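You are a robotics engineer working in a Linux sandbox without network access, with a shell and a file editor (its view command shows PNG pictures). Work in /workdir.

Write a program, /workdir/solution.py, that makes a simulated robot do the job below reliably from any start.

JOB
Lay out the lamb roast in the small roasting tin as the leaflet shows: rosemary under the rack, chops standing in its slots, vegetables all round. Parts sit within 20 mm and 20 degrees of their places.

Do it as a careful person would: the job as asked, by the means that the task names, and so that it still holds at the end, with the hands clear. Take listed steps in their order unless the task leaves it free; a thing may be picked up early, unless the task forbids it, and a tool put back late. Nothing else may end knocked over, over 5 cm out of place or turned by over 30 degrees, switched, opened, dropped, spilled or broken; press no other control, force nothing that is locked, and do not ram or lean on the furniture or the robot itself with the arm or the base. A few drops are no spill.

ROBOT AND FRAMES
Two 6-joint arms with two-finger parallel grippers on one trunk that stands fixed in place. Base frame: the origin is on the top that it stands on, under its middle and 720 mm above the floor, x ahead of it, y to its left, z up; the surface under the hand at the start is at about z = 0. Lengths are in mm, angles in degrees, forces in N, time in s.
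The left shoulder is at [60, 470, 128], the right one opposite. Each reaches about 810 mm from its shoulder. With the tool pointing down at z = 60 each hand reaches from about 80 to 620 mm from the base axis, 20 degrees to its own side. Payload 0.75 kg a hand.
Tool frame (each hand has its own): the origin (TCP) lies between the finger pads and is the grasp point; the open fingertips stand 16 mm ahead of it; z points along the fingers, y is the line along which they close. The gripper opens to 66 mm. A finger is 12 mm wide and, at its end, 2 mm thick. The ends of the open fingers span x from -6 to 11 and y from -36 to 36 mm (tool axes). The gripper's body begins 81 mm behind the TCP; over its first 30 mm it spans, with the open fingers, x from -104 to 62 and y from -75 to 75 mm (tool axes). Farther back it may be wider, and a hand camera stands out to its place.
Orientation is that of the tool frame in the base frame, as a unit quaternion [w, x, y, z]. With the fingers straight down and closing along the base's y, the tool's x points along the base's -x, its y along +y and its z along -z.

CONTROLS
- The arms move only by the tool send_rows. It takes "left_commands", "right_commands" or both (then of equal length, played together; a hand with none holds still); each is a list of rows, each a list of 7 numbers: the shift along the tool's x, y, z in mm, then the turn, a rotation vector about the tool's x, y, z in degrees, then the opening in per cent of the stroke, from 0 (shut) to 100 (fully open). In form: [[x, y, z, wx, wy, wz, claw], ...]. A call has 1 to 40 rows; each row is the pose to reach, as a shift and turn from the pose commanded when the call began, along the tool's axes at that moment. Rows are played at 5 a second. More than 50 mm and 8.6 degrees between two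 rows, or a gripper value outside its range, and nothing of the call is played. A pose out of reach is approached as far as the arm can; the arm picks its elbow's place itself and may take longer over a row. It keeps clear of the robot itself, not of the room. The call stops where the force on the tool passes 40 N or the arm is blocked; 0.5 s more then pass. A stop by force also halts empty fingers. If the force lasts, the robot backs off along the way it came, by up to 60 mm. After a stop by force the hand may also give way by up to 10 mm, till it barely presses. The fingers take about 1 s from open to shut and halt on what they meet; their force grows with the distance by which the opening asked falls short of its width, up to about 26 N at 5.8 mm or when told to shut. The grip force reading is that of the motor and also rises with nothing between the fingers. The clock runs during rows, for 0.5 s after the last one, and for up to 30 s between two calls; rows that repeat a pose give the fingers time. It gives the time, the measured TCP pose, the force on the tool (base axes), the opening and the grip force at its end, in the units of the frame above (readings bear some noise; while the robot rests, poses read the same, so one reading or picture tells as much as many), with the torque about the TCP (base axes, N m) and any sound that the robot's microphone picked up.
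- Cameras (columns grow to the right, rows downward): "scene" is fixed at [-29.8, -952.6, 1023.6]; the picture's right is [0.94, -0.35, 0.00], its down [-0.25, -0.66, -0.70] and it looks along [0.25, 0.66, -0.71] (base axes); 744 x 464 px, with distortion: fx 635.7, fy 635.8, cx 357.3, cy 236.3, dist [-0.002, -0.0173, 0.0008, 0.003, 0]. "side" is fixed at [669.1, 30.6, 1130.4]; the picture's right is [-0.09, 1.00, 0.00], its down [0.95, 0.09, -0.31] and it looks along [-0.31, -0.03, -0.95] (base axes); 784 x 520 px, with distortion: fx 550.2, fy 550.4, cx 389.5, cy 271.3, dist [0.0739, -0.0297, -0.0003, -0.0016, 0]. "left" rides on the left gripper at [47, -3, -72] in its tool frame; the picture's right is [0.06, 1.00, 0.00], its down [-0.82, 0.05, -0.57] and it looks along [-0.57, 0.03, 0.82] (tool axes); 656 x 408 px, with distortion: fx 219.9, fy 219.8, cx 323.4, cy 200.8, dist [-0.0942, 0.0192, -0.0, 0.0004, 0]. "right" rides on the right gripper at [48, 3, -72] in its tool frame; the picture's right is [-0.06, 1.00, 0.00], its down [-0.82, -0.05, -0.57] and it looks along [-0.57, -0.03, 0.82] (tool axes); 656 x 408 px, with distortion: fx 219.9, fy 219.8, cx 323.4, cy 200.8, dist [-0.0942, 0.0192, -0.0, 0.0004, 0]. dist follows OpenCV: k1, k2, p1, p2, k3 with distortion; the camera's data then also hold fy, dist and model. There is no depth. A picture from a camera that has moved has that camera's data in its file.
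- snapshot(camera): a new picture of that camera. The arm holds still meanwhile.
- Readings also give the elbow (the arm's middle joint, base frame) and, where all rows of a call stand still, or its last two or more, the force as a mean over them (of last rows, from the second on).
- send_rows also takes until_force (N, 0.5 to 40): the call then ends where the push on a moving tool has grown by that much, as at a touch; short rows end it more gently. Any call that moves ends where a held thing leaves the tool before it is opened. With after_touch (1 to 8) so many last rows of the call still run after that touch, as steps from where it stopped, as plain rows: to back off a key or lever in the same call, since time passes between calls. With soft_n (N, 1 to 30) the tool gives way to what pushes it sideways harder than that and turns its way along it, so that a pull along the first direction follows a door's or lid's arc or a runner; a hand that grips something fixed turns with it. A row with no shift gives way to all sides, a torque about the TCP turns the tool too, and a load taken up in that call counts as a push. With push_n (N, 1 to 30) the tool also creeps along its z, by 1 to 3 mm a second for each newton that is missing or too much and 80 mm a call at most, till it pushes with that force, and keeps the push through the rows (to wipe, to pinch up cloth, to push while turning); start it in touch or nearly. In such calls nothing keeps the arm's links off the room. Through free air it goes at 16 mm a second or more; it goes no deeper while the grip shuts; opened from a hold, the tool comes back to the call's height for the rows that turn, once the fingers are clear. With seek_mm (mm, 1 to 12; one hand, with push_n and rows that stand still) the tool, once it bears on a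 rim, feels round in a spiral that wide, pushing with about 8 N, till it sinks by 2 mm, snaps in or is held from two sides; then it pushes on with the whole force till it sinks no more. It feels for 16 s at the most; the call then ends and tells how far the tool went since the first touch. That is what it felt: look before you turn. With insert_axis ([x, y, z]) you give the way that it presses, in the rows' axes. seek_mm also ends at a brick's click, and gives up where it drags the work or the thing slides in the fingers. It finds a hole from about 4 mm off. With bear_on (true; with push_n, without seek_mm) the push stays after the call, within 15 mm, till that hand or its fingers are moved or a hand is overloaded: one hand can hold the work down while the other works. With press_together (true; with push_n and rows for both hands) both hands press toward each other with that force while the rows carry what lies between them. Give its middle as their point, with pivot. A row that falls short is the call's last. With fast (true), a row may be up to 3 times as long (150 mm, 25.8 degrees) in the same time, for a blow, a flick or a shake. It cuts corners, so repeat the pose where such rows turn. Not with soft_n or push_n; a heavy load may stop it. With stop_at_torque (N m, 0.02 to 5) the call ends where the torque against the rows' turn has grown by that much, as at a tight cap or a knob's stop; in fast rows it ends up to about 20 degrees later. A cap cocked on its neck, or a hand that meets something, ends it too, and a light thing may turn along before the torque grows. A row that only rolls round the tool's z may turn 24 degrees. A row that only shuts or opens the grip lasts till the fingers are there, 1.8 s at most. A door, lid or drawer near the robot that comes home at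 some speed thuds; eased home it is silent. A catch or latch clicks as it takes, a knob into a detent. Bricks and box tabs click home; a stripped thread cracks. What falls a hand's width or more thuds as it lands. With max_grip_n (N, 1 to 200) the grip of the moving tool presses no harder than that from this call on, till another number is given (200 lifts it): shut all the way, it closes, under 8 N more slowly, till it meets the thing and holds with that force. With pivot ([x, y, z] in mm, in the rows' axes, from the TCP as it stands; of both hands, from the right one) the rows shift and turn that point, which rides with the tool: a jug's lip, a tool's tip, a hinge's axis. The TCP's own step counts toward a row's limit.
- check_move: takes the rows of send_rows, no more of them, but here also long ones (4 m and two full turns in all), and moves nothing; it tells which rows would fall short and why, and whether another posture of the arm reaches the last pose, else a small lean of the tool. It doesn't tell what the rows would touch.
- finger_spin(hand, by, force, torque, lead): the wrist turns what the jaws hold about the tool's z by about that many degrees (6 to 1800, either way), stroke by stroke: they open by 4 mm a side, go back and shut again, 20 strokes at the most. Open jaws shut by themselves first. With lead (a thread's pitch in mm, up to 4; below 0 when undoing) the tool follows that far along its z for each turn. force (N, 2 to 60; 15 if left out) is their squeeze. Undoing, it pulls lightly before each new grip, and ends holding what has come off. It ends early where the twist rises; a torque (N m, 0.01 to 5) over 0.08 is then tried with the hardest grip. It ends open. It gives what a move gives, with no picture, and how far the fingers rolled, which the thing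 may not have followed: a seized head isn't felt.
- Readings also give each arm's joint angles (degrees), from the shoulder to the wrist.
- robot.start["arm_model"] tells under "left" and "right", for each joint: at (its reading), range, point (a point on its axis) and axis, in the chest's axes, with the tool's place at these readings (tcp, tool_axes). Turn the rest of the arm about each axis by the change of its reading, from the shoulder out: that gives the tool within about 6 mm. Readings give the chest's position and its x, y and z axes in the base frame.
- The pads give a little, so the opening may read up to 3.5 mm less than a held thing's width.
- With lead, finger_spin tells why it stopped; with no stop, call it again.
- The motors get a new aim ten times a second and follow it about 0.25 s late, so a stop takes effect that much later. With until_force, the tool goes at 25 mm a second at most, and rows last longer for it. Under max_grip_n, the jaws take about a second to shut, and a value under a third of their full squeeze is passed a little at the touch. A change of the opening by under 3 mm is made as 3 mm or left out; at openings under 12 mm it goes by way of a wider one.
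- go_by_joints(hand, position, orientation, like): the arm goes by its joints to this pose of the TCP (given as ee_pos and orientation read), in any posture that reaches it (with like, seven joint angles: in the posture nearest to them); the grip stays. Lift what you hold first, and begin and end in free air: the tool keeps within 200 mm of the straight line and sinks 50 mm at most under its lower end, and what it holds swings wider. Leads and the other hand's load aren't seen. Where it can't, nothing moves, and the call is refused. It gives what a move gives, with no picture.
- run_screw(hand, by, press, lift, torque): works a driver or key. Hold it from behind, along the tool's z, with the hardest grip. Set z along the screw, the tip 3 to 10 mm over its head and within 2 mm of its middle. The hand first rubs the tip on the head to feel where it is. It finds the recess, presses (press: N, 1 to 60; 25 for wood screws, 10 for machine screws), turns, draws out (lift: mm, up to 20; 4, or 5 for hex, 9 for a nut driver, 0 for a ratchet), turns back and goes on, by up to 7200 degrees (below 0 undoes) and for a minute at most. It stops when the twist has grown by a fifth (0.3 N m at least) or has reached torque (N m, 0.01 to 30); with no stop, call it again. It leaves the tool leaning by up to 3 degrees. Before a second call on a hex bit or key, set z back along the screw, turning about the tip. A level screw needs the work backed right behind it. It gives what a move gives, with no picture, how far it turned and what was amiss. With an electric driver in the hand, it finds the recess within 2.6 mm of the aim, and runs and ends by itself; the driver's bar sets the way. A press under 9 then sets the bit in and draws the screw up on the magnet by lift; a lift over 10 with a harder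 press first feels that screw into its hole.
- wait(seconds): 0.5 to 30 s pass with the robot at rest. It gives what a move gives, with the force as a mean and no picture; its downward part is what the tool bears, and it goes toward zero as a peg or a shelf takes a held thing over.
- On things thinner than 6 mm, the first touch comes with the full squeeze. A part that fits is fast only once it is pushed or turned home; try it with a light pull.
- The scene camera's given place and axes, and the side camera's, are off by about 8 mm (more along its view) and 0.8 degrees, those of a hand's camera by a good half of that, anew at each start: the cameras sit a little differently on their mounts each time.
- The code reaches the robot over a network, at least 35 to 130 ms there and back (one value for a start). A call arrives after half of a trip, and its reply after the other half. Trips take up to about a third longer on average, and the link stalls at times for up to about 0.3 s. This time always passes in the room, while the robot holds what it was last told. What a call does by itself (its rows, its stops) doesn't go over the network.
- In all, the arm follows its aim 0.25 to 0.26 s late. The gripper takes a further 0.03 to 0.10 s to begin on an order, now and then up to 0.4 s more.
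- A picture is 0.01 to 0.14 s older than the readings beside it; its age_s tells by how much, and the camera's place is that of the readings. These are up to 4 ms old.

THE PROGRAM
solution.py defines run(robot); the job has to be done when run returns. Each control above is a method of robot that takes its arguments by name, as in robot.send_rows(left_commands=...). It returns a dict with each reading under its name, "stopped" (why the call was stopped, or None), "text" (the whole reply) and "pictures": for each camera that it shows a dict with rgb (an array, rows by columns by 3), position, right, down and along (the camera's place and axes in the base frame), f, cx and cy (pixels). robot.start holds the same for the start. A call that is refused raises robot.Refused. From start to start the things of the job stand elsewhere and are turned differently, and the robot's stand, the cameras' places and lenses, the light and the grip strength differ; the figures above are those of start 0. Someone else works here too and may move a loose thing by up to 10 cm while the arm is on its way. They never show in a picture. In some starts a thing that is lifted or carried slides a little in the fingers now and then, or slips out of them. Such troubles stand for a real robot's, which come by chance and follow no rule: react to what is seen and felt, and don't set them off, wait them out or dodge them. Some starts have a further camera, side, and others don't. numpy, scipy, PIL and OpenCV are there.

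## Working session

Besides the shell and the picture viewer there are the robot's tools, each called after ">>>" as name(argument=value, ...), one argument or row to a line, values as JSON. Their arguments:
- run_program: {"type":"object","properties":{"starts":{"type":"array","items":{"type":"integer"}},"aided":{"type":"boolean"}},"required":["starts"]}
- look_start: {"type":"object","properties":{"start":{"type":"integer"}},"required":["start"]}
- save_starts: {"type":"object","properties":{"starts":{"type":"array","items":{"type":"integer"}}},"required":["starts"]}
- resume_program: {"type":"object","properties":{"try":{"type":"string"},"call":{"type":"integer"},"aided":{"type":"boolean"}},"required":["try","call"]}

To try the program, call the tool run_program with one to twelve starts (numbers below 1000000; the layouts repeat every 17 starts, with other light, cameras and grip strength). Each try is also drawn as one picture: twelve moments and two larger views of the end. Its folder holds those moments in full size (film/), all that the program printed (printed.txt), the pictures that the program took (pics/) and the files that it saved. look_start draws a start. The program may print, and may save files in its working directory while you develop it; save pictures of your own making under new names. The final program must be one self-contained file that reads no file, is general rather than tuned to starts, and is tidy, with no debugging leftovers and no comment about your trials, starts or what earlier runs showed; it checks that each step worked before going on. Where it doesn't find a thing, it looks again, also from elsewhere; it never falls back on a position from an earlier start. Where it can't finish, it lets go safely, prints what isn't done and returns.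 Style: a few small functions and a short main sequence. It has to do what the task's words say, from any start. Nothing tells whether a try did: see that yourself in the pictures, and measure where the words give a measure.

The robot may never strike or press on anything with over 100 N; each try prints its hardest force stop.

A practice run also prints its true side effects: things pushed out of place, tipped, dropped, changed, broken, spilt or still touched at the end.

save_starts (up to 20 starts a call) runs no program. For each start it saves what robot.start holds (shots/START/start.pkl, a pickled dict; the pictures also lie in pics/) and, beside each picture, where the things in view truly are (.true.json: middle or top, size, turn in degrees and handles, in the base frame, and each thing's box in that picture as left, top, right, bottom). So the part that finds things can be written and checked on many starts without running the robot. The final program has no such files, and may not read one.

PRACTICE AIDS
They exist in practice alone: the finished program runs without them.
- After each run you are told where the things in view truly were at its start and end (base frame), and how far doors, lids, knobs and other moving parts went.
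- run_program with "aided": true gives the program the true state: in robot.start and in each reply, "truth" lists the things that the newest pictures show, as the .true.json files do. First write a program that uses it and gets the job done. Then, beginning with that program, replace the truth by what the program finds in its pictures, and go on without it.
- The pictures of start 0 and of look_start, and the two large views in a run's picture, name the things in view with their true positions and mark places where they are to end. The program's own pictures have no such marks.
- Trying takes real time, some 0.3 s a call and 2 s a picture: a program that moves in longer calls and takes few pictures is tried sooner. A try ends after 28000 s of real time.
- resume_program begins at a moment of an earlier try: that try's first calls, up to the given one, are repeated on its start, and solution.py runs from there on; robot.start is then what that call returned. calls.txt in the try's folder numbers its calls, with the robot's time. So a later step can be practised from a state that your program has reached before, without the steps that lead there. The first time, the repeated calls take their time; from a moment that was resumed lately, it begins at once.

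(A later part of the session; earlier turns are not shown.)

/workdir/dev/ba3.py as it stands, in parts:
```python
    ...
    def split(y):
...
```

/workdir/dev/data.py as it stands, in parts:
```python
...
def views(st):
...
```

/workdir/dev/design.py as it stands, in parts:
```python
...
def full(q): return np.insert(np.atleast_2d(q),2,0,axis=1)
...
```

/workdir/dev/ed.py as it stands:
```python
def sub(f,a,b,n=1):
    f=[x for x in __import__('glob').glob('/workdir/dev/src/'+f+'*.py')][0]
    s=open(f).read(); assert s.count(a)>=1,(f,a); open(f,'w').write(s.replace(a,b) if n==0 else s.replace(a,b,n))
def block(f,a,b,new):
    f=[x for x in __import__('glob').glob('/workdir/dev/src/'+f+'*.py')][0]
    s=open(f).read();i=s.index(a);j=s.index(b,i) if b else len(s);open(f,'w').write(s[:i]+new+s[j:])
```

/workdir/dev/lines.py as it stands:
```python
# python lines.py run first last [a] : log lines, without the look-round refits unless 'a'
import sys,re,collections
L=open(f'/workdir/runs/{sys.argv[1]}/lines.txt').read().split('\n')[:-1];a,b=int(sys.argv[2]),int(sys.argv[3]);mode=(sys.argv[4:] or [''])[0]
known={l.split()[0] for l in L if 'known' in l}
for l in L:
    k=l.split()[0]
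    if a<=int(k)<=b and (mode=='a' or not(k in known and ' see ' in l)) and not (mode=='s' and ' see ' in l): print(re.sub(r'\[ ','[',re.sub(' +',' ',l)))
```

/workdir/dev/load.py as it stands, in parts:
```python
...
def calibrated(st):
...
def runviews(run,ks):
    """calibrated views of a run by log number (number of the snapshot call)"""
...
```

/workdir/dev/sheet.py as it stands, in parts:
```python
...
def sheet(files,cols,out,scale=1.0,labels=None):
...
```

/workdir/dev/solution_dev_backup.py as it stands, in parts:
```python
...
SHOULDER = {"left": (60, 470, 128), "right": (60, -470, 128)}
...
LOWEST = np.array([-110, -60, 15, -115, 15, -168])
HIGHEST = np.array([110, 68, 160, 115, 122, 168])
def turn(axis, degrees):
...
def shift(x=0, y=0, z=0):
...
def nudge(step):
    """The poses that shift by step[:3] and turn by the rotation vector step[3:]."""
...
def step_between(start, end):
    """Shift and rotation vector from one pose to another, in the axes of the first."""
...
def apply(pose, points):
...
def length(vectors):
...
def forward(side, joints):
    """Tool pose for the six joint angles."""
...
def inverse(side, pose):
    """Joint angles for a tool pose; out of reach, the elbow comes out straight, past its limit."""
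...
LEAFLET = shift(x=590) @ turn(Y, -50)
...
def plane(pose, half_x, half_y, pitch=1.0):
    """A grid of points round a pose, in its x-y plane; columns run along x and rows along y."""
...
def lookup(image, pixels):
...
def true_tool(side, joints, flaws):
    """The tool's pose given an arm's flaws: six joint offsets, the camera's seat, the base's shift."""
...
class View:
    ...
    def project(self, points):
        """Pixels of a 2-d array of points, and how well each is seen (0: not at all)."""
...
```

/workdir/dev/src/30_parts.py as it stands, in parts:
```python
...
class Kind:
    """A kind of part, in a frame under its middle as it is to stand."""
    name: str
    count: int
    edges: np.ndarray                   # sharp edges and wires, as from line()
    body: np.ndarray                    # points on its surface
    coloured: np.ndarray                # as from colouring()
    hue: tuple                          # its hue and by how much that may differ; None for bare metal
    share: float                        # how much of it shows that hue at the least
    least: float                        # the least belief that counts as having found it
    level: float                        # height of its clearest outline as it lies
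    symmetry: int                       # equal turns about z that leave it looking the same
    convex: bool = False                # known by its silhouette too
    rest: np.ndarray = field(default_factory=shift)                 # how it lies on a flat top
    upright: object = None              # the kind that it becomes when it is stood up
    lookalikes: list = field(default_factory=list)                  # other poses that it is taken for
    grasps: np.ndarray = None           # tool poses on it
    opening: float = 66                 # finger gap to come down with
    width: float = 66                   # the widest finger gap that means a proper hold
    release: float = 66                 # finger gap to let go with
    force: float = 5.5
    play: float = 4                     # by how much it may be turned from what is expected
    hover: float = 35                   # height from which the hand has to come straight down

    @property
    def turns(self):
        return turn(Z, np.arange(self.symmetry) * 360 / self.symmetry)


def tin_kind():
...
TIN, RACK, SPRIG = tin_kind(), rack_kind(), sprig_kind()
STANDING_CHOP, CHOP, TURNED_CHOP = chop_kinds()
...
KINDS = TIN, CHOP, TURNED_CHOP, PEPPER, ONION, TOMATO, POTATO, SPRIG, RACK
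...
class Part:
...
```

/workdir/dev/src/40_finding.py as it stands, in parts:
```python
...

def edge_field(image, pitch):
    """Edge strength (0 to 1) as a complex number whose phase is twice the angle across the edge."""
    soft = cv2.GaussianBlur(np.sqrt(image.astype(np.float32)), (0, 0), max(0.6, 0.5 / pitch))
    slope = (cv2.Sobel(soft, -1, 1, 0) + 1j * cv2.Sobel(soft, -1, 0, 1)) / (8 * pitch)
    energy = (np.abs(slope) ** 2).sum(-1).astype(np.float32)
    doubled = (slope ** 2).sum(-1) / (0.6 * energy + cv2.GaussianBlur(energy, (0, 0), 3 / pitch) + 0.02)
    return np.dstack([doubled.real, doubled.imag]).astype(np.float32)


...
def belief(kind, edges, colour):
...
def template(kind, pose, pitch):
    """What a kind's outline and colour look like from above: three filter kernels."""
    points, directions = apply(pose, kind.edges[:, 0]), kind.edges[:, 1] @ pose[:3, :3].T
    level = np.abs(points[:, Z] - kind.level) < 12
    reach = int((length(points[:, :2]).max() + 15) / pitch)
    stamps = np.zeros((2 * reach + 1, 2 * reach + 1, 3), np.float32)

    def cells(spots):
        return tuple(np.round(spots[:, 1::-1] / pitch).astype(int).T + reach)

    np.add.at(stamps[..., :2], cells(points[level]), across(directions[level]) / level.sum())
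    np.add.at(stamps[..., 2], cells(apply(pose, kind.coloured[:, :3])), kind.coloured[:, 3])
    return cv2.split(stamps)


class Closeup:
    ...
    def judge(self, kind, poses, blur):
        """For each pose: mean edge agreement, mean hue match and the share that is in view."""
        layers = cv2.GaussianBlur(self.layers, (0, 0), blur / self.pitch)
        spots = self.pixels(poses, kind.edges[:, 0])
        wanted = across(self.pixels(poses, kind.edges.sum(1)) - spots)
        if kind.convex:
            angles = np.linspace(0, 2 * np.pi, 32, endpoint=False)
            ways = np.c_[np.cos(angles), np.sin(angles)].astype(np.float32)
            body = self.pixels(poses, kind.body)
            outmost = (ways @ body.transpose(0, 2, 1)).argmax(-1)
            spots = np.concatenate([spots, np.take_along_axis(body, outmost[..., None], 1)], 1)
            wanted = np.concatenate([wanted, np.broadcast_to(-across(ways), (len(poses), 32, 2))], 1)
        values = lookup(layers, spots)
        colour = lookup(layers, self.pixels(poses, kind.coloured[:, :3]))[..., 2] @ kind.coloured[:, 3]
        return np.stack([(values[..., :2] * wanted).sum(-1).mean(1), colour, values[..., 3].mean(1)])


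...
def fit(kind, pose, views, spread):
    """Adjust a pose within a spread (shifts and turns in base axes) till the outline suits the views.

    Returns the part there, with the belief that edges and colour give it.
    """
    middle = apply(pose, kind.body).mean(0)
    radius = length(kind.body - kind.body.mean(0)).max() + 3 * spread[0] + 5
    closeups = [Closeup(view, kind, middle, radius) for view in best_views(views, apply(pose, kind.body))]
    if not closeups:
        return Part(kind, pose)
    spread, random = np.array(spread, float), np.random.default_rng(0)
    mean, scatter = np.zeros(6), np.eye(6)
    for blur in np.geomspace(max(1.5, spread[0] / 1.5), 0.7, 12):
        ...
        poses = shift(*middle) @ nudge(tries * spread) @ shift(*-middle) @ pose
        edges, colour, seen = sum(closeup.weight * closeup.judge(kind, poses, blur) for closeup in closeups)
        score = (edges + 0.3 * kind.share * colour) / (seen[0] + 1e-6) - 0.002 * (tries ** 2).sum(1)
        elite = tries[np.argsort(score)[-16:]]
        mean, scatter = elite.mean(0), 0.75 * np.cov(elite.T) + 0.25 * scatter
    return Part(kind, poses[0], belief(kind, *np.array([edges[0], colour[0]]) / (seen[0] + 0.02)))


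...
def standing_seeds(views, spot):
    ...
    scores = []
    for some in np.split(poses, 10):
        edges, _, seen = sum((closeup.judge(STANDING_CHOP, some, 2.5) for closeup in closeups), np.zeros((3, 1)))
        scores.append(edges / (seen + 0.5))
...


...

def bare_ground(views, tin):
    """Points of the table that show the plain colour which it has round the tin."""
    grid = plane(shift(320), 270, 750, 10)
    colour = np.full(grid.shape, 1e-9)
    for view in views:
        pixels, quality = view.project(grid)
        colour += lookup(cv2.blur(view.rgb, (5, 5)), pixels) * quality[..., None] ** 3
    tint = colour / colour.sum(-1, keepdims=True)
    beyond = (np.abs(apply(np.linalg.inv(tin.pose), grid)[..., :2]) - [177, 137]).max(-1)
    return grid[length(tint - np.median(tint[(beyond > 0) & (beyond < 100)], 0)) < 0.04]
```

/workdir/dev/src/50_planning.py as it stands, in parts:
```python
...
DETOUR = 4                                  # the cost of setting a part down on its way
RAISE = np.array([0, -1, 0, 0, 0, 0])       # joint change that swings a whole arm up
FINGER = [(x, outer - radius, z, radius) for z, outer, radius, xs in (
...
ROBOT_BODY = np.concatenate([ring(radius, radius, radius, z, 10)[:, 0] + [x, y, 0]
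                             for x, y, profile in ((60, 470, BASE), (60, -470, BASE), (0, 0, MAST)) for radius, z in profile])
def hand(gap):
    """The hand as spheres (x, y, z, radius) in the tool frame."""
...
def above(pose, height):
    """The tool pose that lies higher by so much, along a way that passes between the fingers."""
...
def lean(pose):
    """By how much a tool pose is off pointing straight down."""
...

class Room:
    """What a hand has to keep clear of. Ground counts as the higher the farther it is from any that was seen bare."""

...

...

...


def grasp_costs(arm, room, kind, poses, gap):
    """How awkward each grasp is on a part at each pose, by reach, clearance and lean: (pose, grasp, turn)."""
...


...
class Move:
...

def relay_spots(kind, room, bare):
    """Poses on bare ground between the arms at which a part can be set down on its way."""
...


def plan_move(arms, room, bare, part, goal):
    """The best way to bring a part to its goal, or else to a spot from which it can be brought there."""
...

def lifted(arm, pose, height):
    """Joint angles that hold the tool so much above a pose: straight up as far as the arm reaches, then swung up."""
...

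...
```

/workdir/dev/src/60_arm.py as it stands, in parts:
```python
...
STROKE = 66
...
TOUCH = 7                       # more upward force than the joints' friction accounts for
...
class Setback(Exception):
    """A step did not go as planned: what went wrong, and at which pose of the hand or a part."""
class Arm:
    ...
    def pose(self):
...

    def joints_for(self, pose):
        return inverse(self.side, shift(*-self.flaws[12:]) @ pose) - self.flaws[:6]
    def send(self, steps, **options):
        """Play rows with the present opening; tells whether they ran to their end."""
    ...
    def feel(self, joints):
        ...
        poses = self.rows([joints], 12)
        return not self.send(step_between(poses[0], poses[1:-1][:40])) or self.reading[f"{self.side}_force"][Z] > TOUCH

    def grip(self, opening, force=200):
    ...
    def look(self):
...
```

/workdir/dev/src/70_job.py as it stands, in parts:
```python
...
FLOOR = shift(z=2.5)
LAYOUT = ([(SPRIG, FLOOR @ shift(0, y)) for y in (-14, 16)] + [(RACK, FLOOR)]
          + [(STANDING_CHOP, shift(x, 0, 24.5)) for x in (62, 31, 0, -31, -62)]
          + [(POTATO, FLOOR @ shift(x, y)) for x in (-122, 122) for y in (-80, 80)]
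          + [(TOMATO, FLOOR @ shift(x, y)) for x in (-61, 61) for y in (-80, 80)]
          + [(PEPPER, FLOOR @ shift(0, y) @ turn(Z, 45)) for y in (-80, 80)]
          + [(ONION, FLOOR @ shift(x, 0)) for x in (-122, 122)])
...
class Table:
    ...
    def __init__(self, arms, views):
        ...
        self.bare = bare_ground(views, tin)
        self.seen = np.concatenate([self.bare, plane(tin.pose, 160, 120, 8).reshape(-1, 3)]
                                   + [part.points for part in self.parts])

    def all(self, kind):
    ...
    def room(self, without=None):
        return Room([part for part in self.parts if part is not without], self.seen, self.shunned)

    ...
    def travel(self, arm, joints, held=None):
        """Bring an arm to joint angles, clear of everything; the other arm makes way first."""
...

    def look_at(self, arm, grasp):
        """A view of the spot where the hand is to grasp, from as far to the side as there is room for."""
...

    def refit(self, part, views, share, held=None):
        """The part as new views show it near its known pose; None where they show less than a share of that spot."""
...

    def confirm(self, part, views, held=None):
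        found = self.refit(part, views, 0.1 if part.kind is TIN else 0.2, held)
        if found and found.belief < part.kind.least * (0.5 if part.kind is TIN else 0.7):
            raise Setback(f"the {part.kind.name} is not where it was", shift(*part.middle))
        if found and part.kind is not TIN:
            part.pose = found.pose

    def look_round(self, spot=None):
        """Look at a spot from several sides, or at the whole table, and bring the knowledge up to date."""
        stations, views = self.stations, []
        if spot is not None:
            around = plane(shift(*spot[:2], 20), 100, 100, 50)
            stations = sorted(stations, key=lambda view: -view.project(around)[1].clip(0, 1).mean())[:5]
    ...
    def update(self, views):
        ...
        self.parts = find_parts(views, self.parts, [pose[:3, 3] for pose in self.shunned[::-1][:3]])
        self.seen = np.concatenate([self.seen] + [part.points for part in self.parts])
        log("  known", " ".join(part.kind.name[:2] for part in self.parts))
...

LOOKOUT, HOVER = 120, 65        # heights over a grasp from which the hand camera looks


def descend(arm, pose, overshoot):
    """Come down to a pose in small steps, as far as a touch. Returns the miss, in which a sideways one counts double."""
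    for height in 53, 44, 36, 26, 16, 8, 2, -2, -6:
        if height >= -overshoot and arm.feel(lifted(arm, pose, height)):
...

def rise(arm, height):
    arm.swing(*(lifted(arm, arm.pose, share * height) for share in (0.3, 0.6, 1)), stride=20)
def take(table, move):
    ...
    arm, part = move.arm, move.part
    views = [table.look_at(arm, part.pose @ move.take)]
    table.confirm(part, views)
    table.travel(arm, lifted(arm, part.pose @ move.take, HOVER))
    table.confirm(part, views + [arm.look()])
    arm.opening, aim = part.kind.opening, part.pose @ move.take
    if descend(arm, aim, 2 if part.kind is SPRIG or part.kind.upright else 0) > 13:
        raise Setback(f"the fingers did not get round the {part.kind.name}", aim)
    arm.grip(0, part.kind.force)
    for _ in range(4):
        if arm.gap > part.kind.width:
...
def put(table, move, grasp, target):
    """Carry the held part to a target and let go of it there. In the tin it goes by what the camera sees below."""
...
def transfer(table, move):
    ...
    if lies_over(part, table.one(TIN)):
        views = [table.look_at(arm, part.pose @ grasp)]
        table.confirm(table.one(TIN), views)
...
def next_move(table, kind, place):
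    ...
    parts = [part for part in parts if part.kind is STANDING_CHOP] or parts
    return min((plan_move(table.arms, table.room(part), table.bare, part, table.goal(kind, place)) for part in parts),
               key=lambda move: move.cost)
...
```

View /workdir/view/a.png

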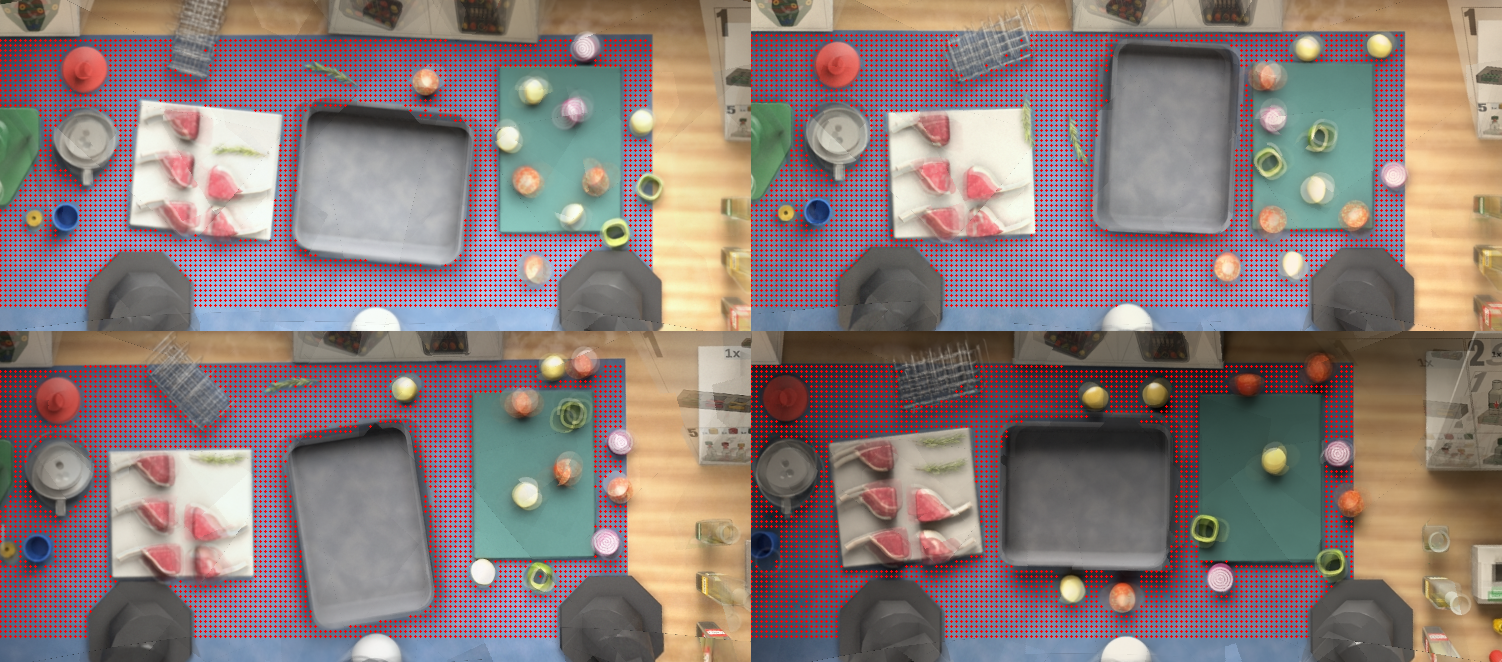

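```bash
cd /workdir/dev; python calls.py 016_start50 358-367,403-412; python tr.py 016_start50 355 368 chop | head; cat > t.py <<'E'
exec(open('load.py').read())
V,log,S=runviews('016_start50',[])
for k in (207,265,321,365,410,466):
    o=log[k][2];q=np.delete(o['left_joint angles'],2);T=true_tool('left',q,S['flaws']['left']);H=hand(34);C=apply(T,H[:,:3])
    d=length(C-[60,470,20])-H[:,3]
    print(k,q,'F',o['left_force'],'tcp',T[:3,3],'z',T[:3,2],'y',T[:3,1],'dome',d.min().round(),H[d.argmin()],C[d.argmin()],'low',(C[:,2]-H[:,3]).min().round(1))
E
python t.py
```

```text
359 l 3 [-10, 1, 12, -1, 0, 0, 52]  p [282.6, 476.5, 79.4] F [-0.3, 1.2, 3.4] g 33.9 0.1 t 596.4 
360 l 2 [-6, 1, 8, -1, 0, 0, 52]  p [282.9, 476.1, 70.4] F [0.2, 1.6, 3.9] g 33.9 0.0 t 597.4 
361 l 2 [-6, 1, 7, 0, 0, 0, 52]  p [282.2, 474.5, 61.5] F [0.1, 0.3, 2.1] g 33.9 0.0 t 598.3 
362 l 2 [-7, -1, 7, 0, 0, 0, 52]  p [283.4, 476.0, 51.3] F [0.6, 1.5, 3.9] g 33.9 0.0 t 599.3 
363 l 2 [-7, 1, 8, 0, 0, 0, 52]  p [282.4, 475.9, 41.5] F [0.1, 1.1, 4.2] g 33.9 0.0 t 600.2 
364 l 2 [-6, 0, 6, 0, 0, 0, 52]  p [282.1, 475.6, 33.7] F [0.9, 1.2, 2.2] g 33.9 0.1 t 601.2 
365 l 2 [-4, 0, 5, 0, 0, 0, 52]  p [285.3, 476.5, 30.3] F [0.0, -3.4, 20.6] g 33.9 0.0 t 602.1 
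366 l 1 [0, 0, 0, 0, 0, 0, 0] {'max_grip_n': 20} p [285.6, 476.5, 30.0] F [0.2, -2.1, 17.8] g 9.5 18.0 t 603.9 
367 l 6 [42, 0, -50, 0, 0, 0, 0]  p [278.3, 473.3, 85.4] F [1.0, -0.1, -6.1] g 9.5 19.5 t 605.6 
404 l 3 [-11, 2, 9, -1, 0, 0, 52]  p [290.6, 477.7, 82.7] F [0.8, 1.0, 3.6] g 33.9 0.0 t 676.7 
405 l 3 [-8, 2, 11, -1, 0, -1, 52]  p [289.1, 477.4, 70.1] F [0.3, 0.5, 3.5] g 33.9 0.1 t 677.9 
406 l 2 [-5, 0, 7, 0, 0, 0, 52]  p [288.8, 477.2, 61.4] F [0.4, 0.8, 4.3] g 33.9 0.1 t 678.8 
407 l 2 [-6, 0, 8, 0, 0, 0, 52]  p [289.5, 476.1, 51.3] F [1.7, 0.6, 3.3] g 33.9 0.1 t 679.8 
408 l 2 [-7, 0, 7, 0, 0, 0, 52]  p [288.8, 476.3, 41.3] F [1.1, 0.2, 3.5] g 33.9 0.0 t 680.7 
409 l 2 [-5, -1, 5, 0, 0, 0, 52]  p [289.2, 477.5, 33.7] F [0.9, 0.7, 4.0] g 33.9 0.1 t 681.7 
410 l 2 [-4, 0, 5, 0, 0, 0, 52]  p [292.4, 478.3, 31.9] F [-3.1, -4.0, 24.9] g 33.9 0.1 t 682.6 
411 l 1 [0, 0, 0, 0, 0, 0, 0] {'max_grip_n': 20} p [292.8, 477.9, 31.4] F [-0.5, -2.5, 23.2] g 9.5 18.0 t 684.4 
412 l 6 [42, 0, -50, 0, 0, 0, 0]  p [286.0, 475.0, 86.8] F [0.6, -0.4, -6.7] g 9.2 19.8 t 686.1 
366 l [286, 476, 30] 9.5 ('chop', 272, 427, 23, -77, 90) 
367 l [278, 473, 85] 9.5 ('chop', 265, 425, 80, -147, 92) 
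368 l [502, 217, 210] 9.5 ('chop', 510, 210, 162, -94, 2) 
207 [-23.7   9.7 132.   48.4  57.9  45.1] F [-2.4, 3.7, 16.0] tcp [357.29 462.03  26.14] z [ 0.13 -0.63 -0.76] y [-0.98 -0.2  -0.  ] dome 222.0 [-10.  60. -88.  17.] [285.25 512.92  86.68] low 13.7
265 [ 60.7  18.4 111.5  -7.9  77.9 -12.3] F [0.7, -4.6, 11.5] tcp [225.29 233.75  27.8 ] z [-0.11  0.49 -0.87] y [0.98 0.22 0.  ] dome 268.0 [  7. -18.  15.   1.] [204.76 243.01  18.26] low 13.8
321 [ 53.8  24.5 101.2 -13.3  80.4 -21.8] F [1.6, -2.7, 8.4] tcp [295.75 227.4   27.49] z [-0.07  0.5  -0.87] y [0.99 0.15 0.  ] dome 315.0 [  8.  -20.    8.    2.5] [274.37 235.29  24.5 ] low 13.4
365 [-34.2  -1.4 145.9  45.5  58.4  37.1] F [0.0, -3.4, 20.6] tcp [282.37 474.25  32.28] z [ 0.17 -0.62 -0.77] y [-0.97 -0.24 -0.03] dome 155.0 [-10.  60. -88.  17.] [207.15 521.79  91.66] low 19.2
410 [-33.4  -0.3 144.   45.   59.1  39.8] F [-3.1, -4.0, 24.9] tcp [289.43 476.01  33.63] z [ 0.16 -0.62 -0.77] y [-0.97 -0.25 -0.01] dome 163.0 [-10.  60. -88.  17.] [215.14 523.18  94.46] low 21.0
466 [ 54.5  23.5 103.  -13.8  79.4 -23. ] F [-1.8, 1.5, 8.8] tcp [290.58 230.24  27.19] z [-0.06  0.5  -0.87] y [ 0.99  0.11 -0.  ] dome 309.0 [  8.  -20.    8.    2.5] [269.52 238.95  24.3 ] low 13.2
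```

```bash
cd /workdir/dev; python tr.py 016_start50 0 266 chop | awk '{print}' | grep -E "4[0-9][0-9], 2[0-9]," | cut -c1-200 | head -20; python lines.py 016_start50 195 215; python lines.py 016_start50 355 367;  python pics.py 016_start50 2 1 356-358,401-403
```

```text
0 ('chop', 226, 274, 23, 161, 90) ('chop', 243, 424, 23, -19, 90) ('chop', 302, 265, 23, 158, 90) ('chop', 333, 416, 23, -21, 90) ('chop', 418, 405, 23, -18, 90) ('rack', 592, 355, 29, -15, 0) 
61 l [355, 246, 28] 22.7 ('chop', 232, 270, 23, 162, 90) ('chop', 247, 420, 23, -18, 90) ('chop', 309, 263, 23, 159, 90) ('chop', 337, 414, 23, -20, 90) ('chop', 422, 405, 23, -17, 90) 
149 l [434, 452, 26] 9.5 ('chop', 235, 275, 23, 161, 90) ('chop', 254, 424, 23, -20, 90) ('chop', 312, 266, 23, 158, 90) ('chop', 344, 416, 23, -22, 90) ('chop', 422, 403, 23, -58, 90) 
150 l [429, 450, 78] 9.5 ('chop', 254, 424, 23, -19, 90) ('chop', 344, 416, 23, -21, 90) ('chop', 417, 403, 75, -162, 90) 
208 l [360, 461, 25] 9.5 ('chop', 242, 278, 23, 160, 90) ('chop', 264, 426, 23, -21, 90) ('chop', 319, 267, 23, 157, 90) ('chop', 345, 415, 23, -66, 90) 
266 l [221, 229, 26] 9.8 ('chop', 240, 278, 23, 165, 90) ('chop', 267, 428, 23, -19, 90) ('chop', 324, 269, 23, 157, 90) 
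195 see tin 0.74 [-1. 0.5 -1. -0.1] at [300.1 -12.5 -1.7]
195 see chop 0.23 [-0.3 0.4 -0. -3. ] at [292.4 -74.6 26.3]
195 chop left 7.1 [332.2 399.1 21.6] -> [230. -230. 0.] lean 40 53
198 see chop 0.61 [2.9 -12.7 -0.5 0. ] at [333.7 357.7 18.8]
200 see chop 0.66 [-2.2 2.4 2.2 -0. ] at [331.5 360.1 20.9]
208 down 16.0 [1.2 0.8 1.1] [0.4 0.3 -0.4]
209 gap 9.5 19.2
212 gap 9.2
355 known ti ch ch ch ch pe pe on on to to to to po po po po sp sp ra ch
355 chop left 6.9 [270. 409.8 22.9] -> [470. 210. 0.] lean 40 53
357 see chop 0.63 [-1.3 -0.6 2.7 0. ] at [262.5 372.9 24.1]
359 see chop 0.70 [1.4 1.8 -1.7 -0. ] at [260.5 371.4 22.7]
366 down 20.6 [3.2 0.5 5.5] [0.8 -0.3 1.9]
367 gap 9.5 18.0
4
```

View /workdir/view/a.png

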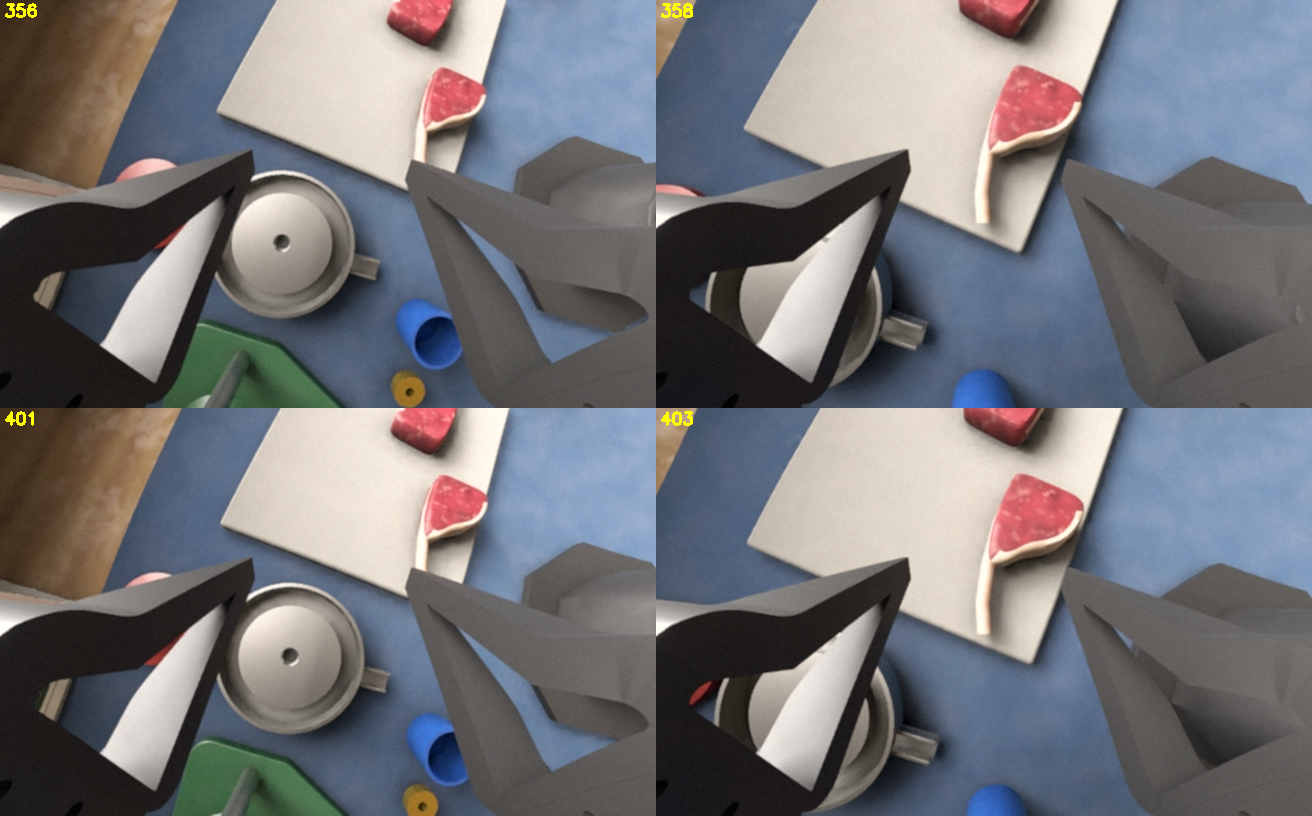

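```bash
cd /workdir/dev
python - <<'E'
import cv2,glob
a=cv2.imread('/workdir/runs/016_start50/pics/000_scene.png');print(glob.glob('/workdir/runs/016_start50/pics/000*png'))
F=sorted(glob.glob('/workdir/runs/016_start50/pics/*left.png'),key=lambda f:int(f.split('/')[-1].split('_')[0]))
from sheet import sheet
sheet([cv2.resize(a,(656,408))]+[cv2.resize(cv2.imread(f),(656,408)) for f in F[1:12]],3,'/workdir/view/a.png',0.8,None)
E
```

```text
['/workdir/runs/016_start50/pics/000_scene.png', '/workdir/runs/016_start50/pics/000_left.png', '/workdir/runs/016_start50/pics/000_right.png', '/workdir/runs/016_start50/pics/000_side.png']
```

View /workdir/view/a.png

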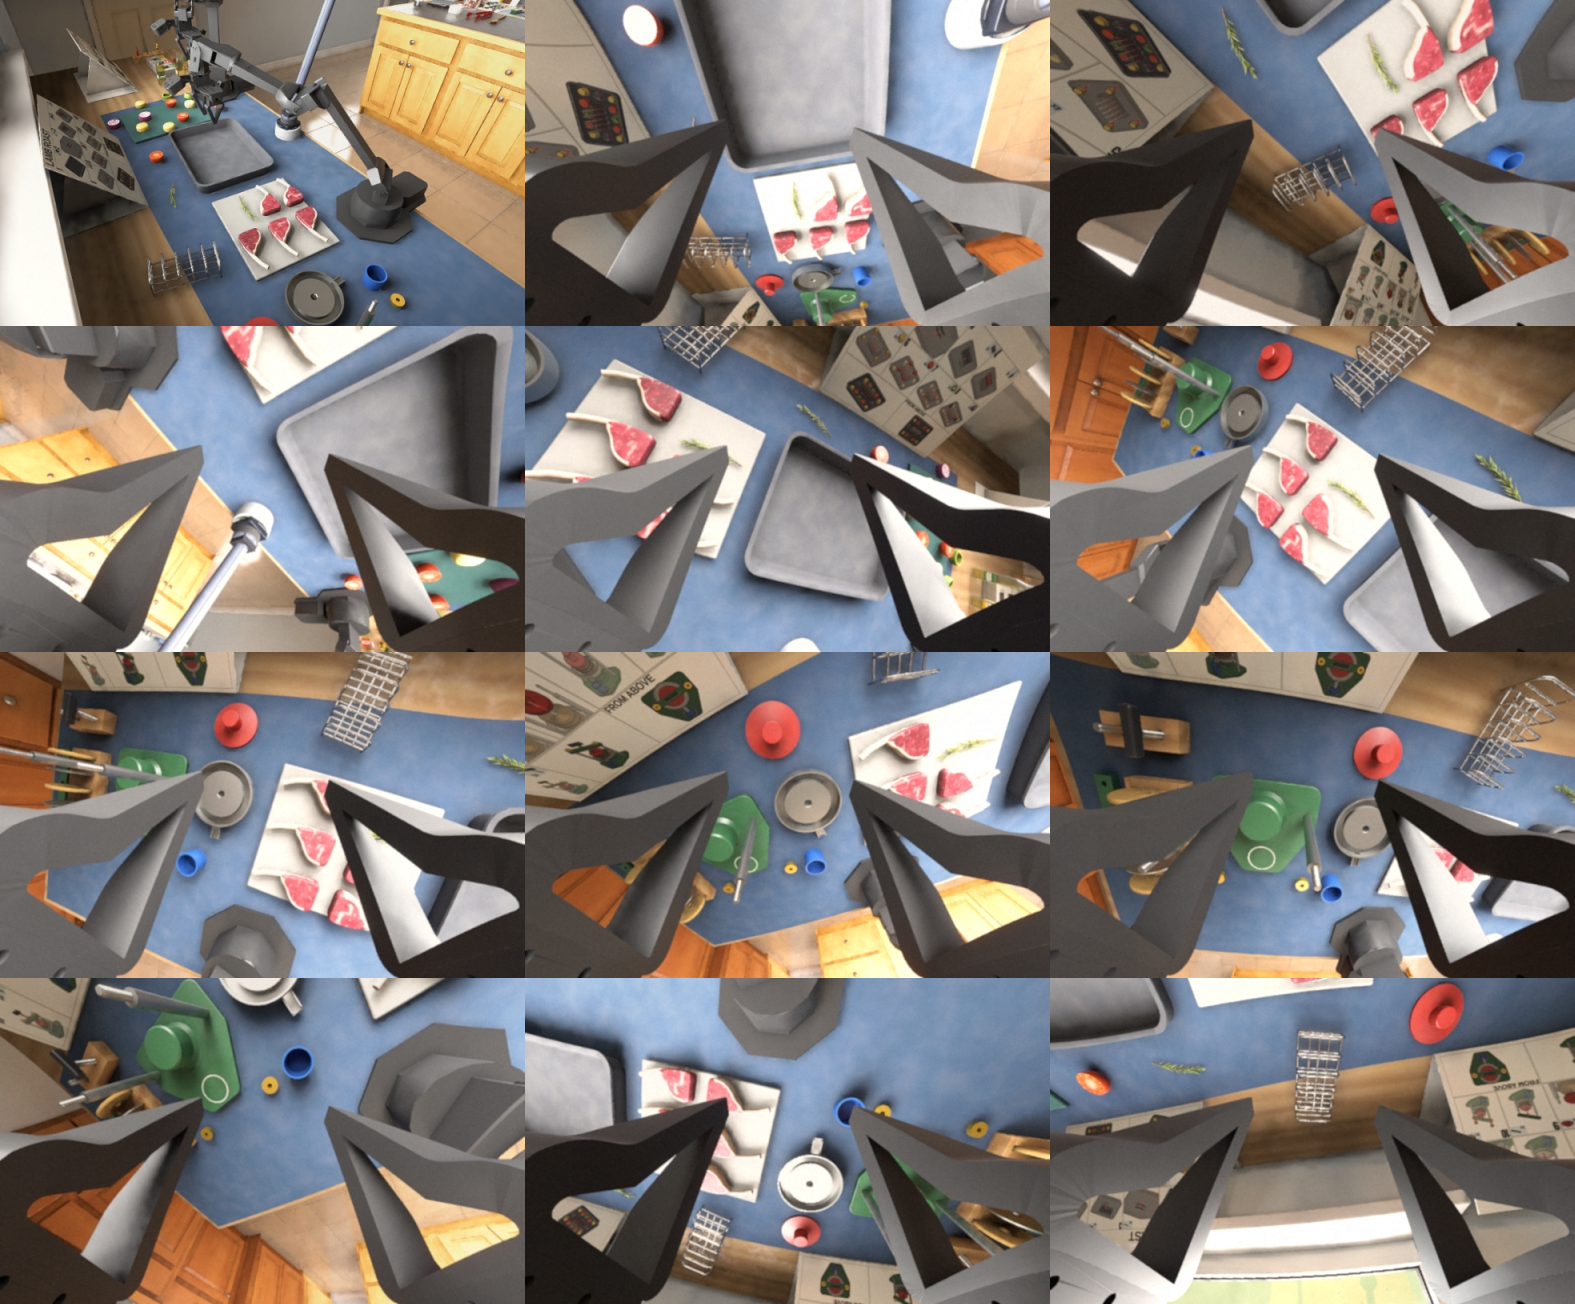

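```bash
cd /workdir/dev; cat > e.py <<'E'
from ed import *
# ---- colour judged on what is in view
sub('40','''        """For each pose: mean edge agreement, mean hue match and the share that is in view."""''','''        """For each pose: mean edge agreement, the share of the edges in view, and the same two for the hue."""''')
sub('40','''        values = lookup(layers, spots)
        colour = lookup(layers, self.pixels(poses, kind.coloured[:, :3]))[..., 2] @ kind.coloured[:, 3]
        return np.stack([(values[..., :2] * wanted).sum(-1).mean(1), colour, values[..., 3].mean(1)])
''','''        edges, hues = lookup(layers, spots), lookup(layers, self.pixels(poses, kind.coloured[:, :3]))
        return np.stack([(edges[..., :2] * wanted).sum(-1).mean(1), edges[..., 3].mean(1),
                         hues[..., 2] @ kind.coloured[:, 3], hues[..., 3] @ kind.coloured[:, 3].clip(0)])
''')
sub('40','''        edges, colour, seen = sum(closeup.weight * closeup.judge(kind, poses, blur) for closeup in closeups)
        score = (edges + 0.3 * kind.share * colour) / (seen[0] + 1e-6) - 0.002 * (tries ** 2).sum(1)
''','''        edges, seen, hue, hue_seen = sum(closeup.weight * closeup.judge(kind, poses, blur) for closeup in closeups)
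        edges, hue = edges / (seen[0] + 0.02), (hue + 0.05 * kind.share) / (hue_seen[0] + 0.05)
        score = edges + 0.3 * kind.share * hue - 0.002 * (tries ** 2).sum(1)
''')
sub('40','''belief(kind, *np.array([edges[0], colour[0]]) / (seen[0] + 0.02)))''','''belief(kind, edges[0], hue[0]))''')
sub('40','''        edges, _, seen = sum((closeup.judge(STANDING_CHOP, some, 2.5) for closeup in closeups), np.zeros((3, 1)))''','''        edges, seen, *_ = sum((closeup.judge(STANDING_CHOP, some, 2.5) for closeup in closeups), np.zeros((4, 1)))''')
block('40','def bare_ground',None,'''def bare_ground(views, tin):
    """A map of where the table shows the plain colour which it has round the tin."""
    colour = np.full(MAP.shape, 1e-9)
    for view in views:
        pixels, quality = view.project(MAP)
        colour += lookup(cv2.blur(view.rgb, (5, 5)), pixels) * quality[..., None] ** 3
    tint = colour / colour.sum(-1, keepdims=True)
    beyond = (np.abs(apply(np.linalg.inv(tin.pose), MAP)[..., :2]) - [177, 137]).max(-1)
    return (length(tint - np.median(tint[(beyond > 0) & (beyond < 100)], 0)) < 0.04) & (MAP[..., X] > 40)


''')
sub('40','''def edge_field(''','''MAP = plane(shift(), 1100, 1100, 10)


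def cells(points):
    """Rows and columns of the map at which points lie."""
    return tuple(np.clip(np.round(points[..., axis] / 10).astype(int) + 110, 0, 220) for axis in (Y, X))


def edge_field(''')
sub('40','''    def cells(spots):''','''    def pixels(spots):''')
sub('40','cells(points[level])','pixels(points[level])')
sub('40','cells(apply(pose, kind.coloured','pixels(apply(pose, kind.coloured')

block('50','class Room:','def grasp_costs','''def extent(mask):
    """How far inside a map's mask each cell lies."""
    return 10 * ndimage.distance_transform_edt(mask)


class Room:
    """What a hand has to keep clear of: the parts, the robot, the leaflet and strange things.

    Ground that is neither bare nor among the parts counts as a strange thing, the taller the wider it is.
    """

    def __init__(self, parts, bare, visited, shunned):
        self.bare, self.shunned = bare, shunned
        self.things = cKDTree(np.concatenate([part.points for part in parts] + [ROBOT_BODY]))
        outline = cv2.convexHull(np.transpose(cells(visited)[::-1]).astype(np.int32))
        strange = ~bare & (extent(cv2.fillConvexPoly(np.ones(bare.shape, np.uint8), outline, 0)) > 30)
        self.aside, self.tall = (extent(~strange) - 5).clip(0), (extent(strange) - 30).clip(60, 200)
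        leaflet = (MAP[..., X] - LEAFLET[X, 3]) * LEAFLET[Z, X] / LEAFLET[X, X] * (np.abs(MAP[..., Y] + 70) < 370)
        self.ground = (leaflet - 20).clip(0, 200)

    def clearance(self, poses, spheres, floor=0):
        centres = apply(poses, spheres[:, :3])
        height, at = centres[..., Z], cells(centres)
        gaps = (self.things.query(centres, distance_upper_bound=70)[0], height - self.ground[at].clip(floor),
                np.hypot(self.aside[at], (height - self.tall[at]).clip(0)))
        return (np.min(gaps, 0) - spheres[:, 3]).min(-1)

    def free_spots(self, kind):
        """Poses on bare ground between the arms at which a part can be set down on its way."""
        margin = extent(self.bare)
        between = (np.abs(MAP[..., Y]) < 380) & (MAP[..., X] < 560) & (length(MAP) > 190)
        spots = np.random.permutation(np.tile(MAP[between & (margin > 20)], (2, 1)))[:1500]
        poses = shift(*spots.T) @ turn(Z, np.random.uniform(0, 360, len(spots))) @ kind.rest
        points = apply(poses, kind.body[::3])
        room = np.minimum(self.things.query(points)[0], margin[cells(points)] - 8).min(1)
        return poses[np.argsort(-room.clip(max=14), kind="stable")][:min(max(20, (room >= 14).sum()), 200 if kind.symmetry < 4 else 60)]


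''')
block('50','def relay_spots','def lifted','''def plan_move(arms, room, part, goal):
    """The best way to bring a part to its goal, or else to a spot from which it can be brought there.

    A leg is some targets and the cost of all that follows a grasp, by arm, target, grasp and turn.
    """
    def costs(kind, poses, gap):
        return np.array([grasp_costs(arm, room, kind, poses, gap) for arm in arms])

    def leg_before(next_leg, resting):
        spots = room.free_spots(resting)
        onward = costs(resting, spots, resting.opening).min(-1) + next_leg[1].min((1, 3))[:, None]
        doubtful = sum(length((spots - failed)[:, :2, 3]) < 100 for failed in room.shunned)
        return spots, costs(kind, spots, kind.release) + (DETOUR + onward.min((0, 2)) + 2 * doubtful)[:, None, None]

    def move_for(targets, put):
        total = take.min(-1) + put.min(-1)
        arm, target, grasp = np.unravel_index(total.argmin(), total.shape)
        ends = [kind.turns[table[grasp].argmin()] @ kind.grasps[grasp] for table in (take[arm, 0], put[arm, target])]
        return Move(arms[arm], part, ends[0], targets[target], ends[1], total.min())

    kind, upright = part.kind, part.kind.upright or part.kind
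    take = costs(kind, part.pose[None], kind.opening)
    leeway = np.array([(0, 0), (5, 0), (-5, 0), (0, 5), (0, -5)][:5 if kind.convex else 1])
    goals = goal @ shift(*leeway.T)
    leg = goals, costs(upright, goals, upright.release) + length(leeway)[:, None, None] / 10
    moves = [] if kind.upright else [move_for(*leg)]
    for detours, resting in enumerate(dict.fromkeys([upright, kind]), 1):
        if all(move.cost > (2 * detours - 1) * DETOUR for move in moves):
            leg = leg_before(leg, resting)
            moves.append(move_for(*leg))
    return min(moves, key=lambda move: move.cost)


def plan_vantage(arm, room, part, grasp):
    """Joint angles from which the camera looks down on a part, from the side and turned much as for a grasp."""
    axis = np.cross(grasp[:3, Z], [0, 0, -1])
    for share, side in itertools.product((1, 0.7, 0.4, 0), (90, -90, 50, -50, 0)):
        righted = nudge(np.r_[0, 0, 0, share * lean(grasp) * axis / (length(axis) + 1e-9)]) @ shift(*-grasp[:3, 3]) @ grasp
        vantage = shift(*part.middle) @ righted @ shift(-27, side, -165)
        joints = arm.joints_for(vantage)
        if np.all((joints > LOWEST) & (joints < HIGHEST)) and room.clearance(vantage, hand(STROKE)) > 20:
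            return joints
    return lifted(arm, grasp, LOOKOUT)


''')
sub('50','''RAISE = np''','''LOOKOUT, HOVER = 120, 65                    # heights over a grasp from which the hand camera looks
RAISE = np''')
sub('70','''LOOKOUT, HOVER = 120, 65        # heights over a grasp from which the hand camera looks


''','')
sub('70','''        self.seen = np.concatenate([self.bare, plane(tin.pose, 160, 120, 8).reshape(-1, 3)]
                                   + [part.points for part in self.parts])
''','''        self.visited = np.concatenate([part.points for part in self.parts])
        self.doubted = []
''')
sub('70','self.seen, self.shunned)','self.bare, self.visited, self.shunned)')
sub('70','self.seen = np.concatenate([self.seen] +','self.visited = np.concatenate([self.visited] +')
block('70','    def look_at(','    def refit(','''    def look_at(self, arm, part, grasp):
        self.travel(arm, plan_vantage(arm, self.room(), part, part.pose @ grasp))
        return arm.look()

''')
block('70','    def confirm(','    def look_round(','''    def confirm(self, part, views, held=None):
        """Correct a part's pose by new views. If they do not show it there, that is a setback, once."""
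        found = self.refit(part, views, 0.1 if part.kind is TIN else 0.2, held)
        if not found:
            return
        if found.belief > part.kind.least * 0.7 and part.kind is not TIN:
            part.pose = found.pose
        elif found.belief < part.kind.least * (0.3 if part.kind is TIN else 0.55) and part not in self.doubted:
            self.doubted.append(part)
            raise Setback(f"the {part.kind.name} is not where it was", shift(*part.middle))

''')
sub('70','table.look_at(arm, part.pose @ move.take)','table.look_at(arm, part, move.take)')
sub('70','table.look_at(arm, part.pose @ grasp)','table.look_at(arm, part, grasp)')
sub('70','''        table.confirm(part, views)


def next_move''','''        table.confirm(part, views)
    table.doubted.clear()


def next_move''')
sub('70','table.room(part), table.bare, part,','table.room(part), part,')
sub('70','53, 44, 36, 26, 16, 8, 2, -2, -6','53, 44, 35, 26, 17, 10, 5, 1, -2, -6')
sub('70','''def rise(''','''def ease(arm):
    """Take the hand's weight off what it has touched."""
    for _ in range(4):
        if arm.load > TOUCH / 2:
            arm.send([step_between(arm.pose, above(arm.pose, 2.5))] * 2)


def rise(''')
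sub('70','2 if part.kind is SPRIG or part.kind.upright else 0) > 13:','2 if part.kind is SPRIG else -1) > 13:')
sub('70','''    arm.grip(0, part.kind.force)
''','''    if arm.load > TOUCH:
        ease(arm)
        log("  eased", arm.load, (arm.pose - aim)[:3, 3])
    arm.grip(0, part.kind.force)
''')
sub('60','''    def joints_for(''','''    @property
    def load(self):
        return self.reading[f"{self.side}_force"][Z]

    def joints_for(''')
sub('60','self.reading[f"{self.side}_force"][Z] > TOUCH','self.load > TOUCH')
E
python e.py; cat > t_plan.py <<'E'
exec(open('load.py').read())
class A:
    def __init__(s,side): s.side=side;s.flaws=np.zeros(15)
    def joints_for(s,p): return inverse(s.side,p)
arms=[A('left'),A('right')];K={k.name:k for k in KINDS[::-1]}
for st in map(int,sys.argv[1:]):
    t0=time.time();views,truth,P=calibrated(st);parts=[Part(K[n],p,b) for n,p,b in pickle.load(open(f'parts{st}.pkl','rb'))]
    tin=parts[0];tin.pose=min((tin.pose@t for t in TIN.turns),key=lambda p:min(length(apply(p,np.array([[0,-80,0.]]))[0]-s) for s in SHOULDER.values()))
    bare=bare_ground(views,tin);seen=np.concatenate([p.points for p in parts]);done=[];out=[]
    for kind,pl in LAYOUT:
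            goal=tin.pose@(FLOOR@pl if kind is STANDING_CHOP else pl);c=[p for p in parts if p.kind.name==kind.name and p not in done]
            if not c: out.append('-');continue
            M=[plan_move(arms,Room([p for p in parts if p is not part],bare,seen,[]),part,goal) for part in c];m=min(M,key=lambda m:m.cost);part=m.part
            room=Room([p for p in parts if p is not part],bare,seen,[]);s=kind.name[:2]
            for leg in range(4):
                if leg: m=plan_move(arms,room,part,goal)
                v=plan_vantage(m.arm,room,part,part.pose@m.take);lv=lean(forward(m.arm.side,v))
                s+=m.arm.side[0].upper()+('%.0f'%m.cost if m.cost>(4 if length((m.target-goal)[:3,3])<6 else 9) else '')+('(v%.0f)'%lv if lv>25 else '');part.pose=m.target;part.kind=kind if m.target[2,2]>.9 else part.kind
                if length((m.target-goal)[:3,3])<6: break
            done.append(part);out.append(s)
    print(st,' '.join(out),'%.0fs'%(time.time()-t0),flush=True)
E
(python t_plan.py 0 1 2 3 4 5 6 7 8 > c1.txt 2>&1 & python t_plan.py 9 10 11 12 13 14 15 16 > c2.txt 2>&1; wait); cat c1.txt c2.txt
```

```text
0 spL spL raL chLL chLL chLL chL13LL chL13LL poL(v38) poR poR poR toRL toR toRL toR peRL peR onL(v26) onR 86s
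1 spL spR8 raL chLR chLL chLL chLL chL13LL poR poR poR poR toR toR toR toR peR peR onR onR 36s
2 spR spR5 raL chRR chRR chLR chLR chL13LR poR poR poR poR toR toR toR toR peR peR onR onR 35s
3 spL spL5 raL chR(v40)R chLL chLL chL13LL chL13LL poR poR poR poR toR toR toR toR peR peR onR onR 38s
4 spL spL raL chLL chLL chLL chL13LL chL13LL poL poL poR poR toL toRL toR toR4 peR peRL onL onR 86s
5 spL spL raL chLL chLL chL13LL chL13LL chL13LL poL poRL poR - toR toL toR toR peR peL5 onRL onR 68s
6 spL spL raL chLL chLL chL13L chL13LL chL13LL poL(v27) poRL poR poR toR toRL toR toR peR peR9 onRL onR 95s
7 spL spR13 raLinf chR(v30)R chLR chLR chL13LR chL13LR poR poR poR poR toR toR toR toR peR peRR onR onR 60s
8 spL11 spL8 raL chLR chR(v50)R chLR chL13RR chL13LR poR poR poR poR toR toR toR toR peR peR onR onR 44s
9 spL spL raL chLL chLL chLL chL13LL chL17LL poRL poR poR poR toRL toR toR toR peRL peR onRL onR 83s
10 spL spL22L raL chLR chLR chLR chL13LR chL13LL poR poR poR poR toR toR toR toR peR peR onR onR 44s
11 spL spL raL chLL chLL chLL chLL chL13LL poR poRL poR poR toR toRL toR toR peR peR onRL onR 73s
12 spL spR10(v28) raL chLR chLR chLR chL13LL chL13LL poR poR poR poR toR toR toR toR peR peRR onRL onR 60s
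13 spL spL raL chLL chLL chR10(v40)R chL13LL chL13LL poRL poR - - toRL toR toR toR peRL peR onR12 onR 82s
14 spL11 spL16 raL chLL chLL chLL chL13LL chL13LL poL poL(v37) poR poR toR toRL toR toR peR7 peRL onRL onR 101s
15 spL spL14R raL chRR chLR chRR chL13LR chL18R11(v30)R poR poR poR poR toR toR toR toR peR peR onR onR 23s
16 spL spL raL chLR chLR chL13LL chL13LL chL13LL poR poR poR poR toR toR toR toR peR peR19R onRL onR 53s
```

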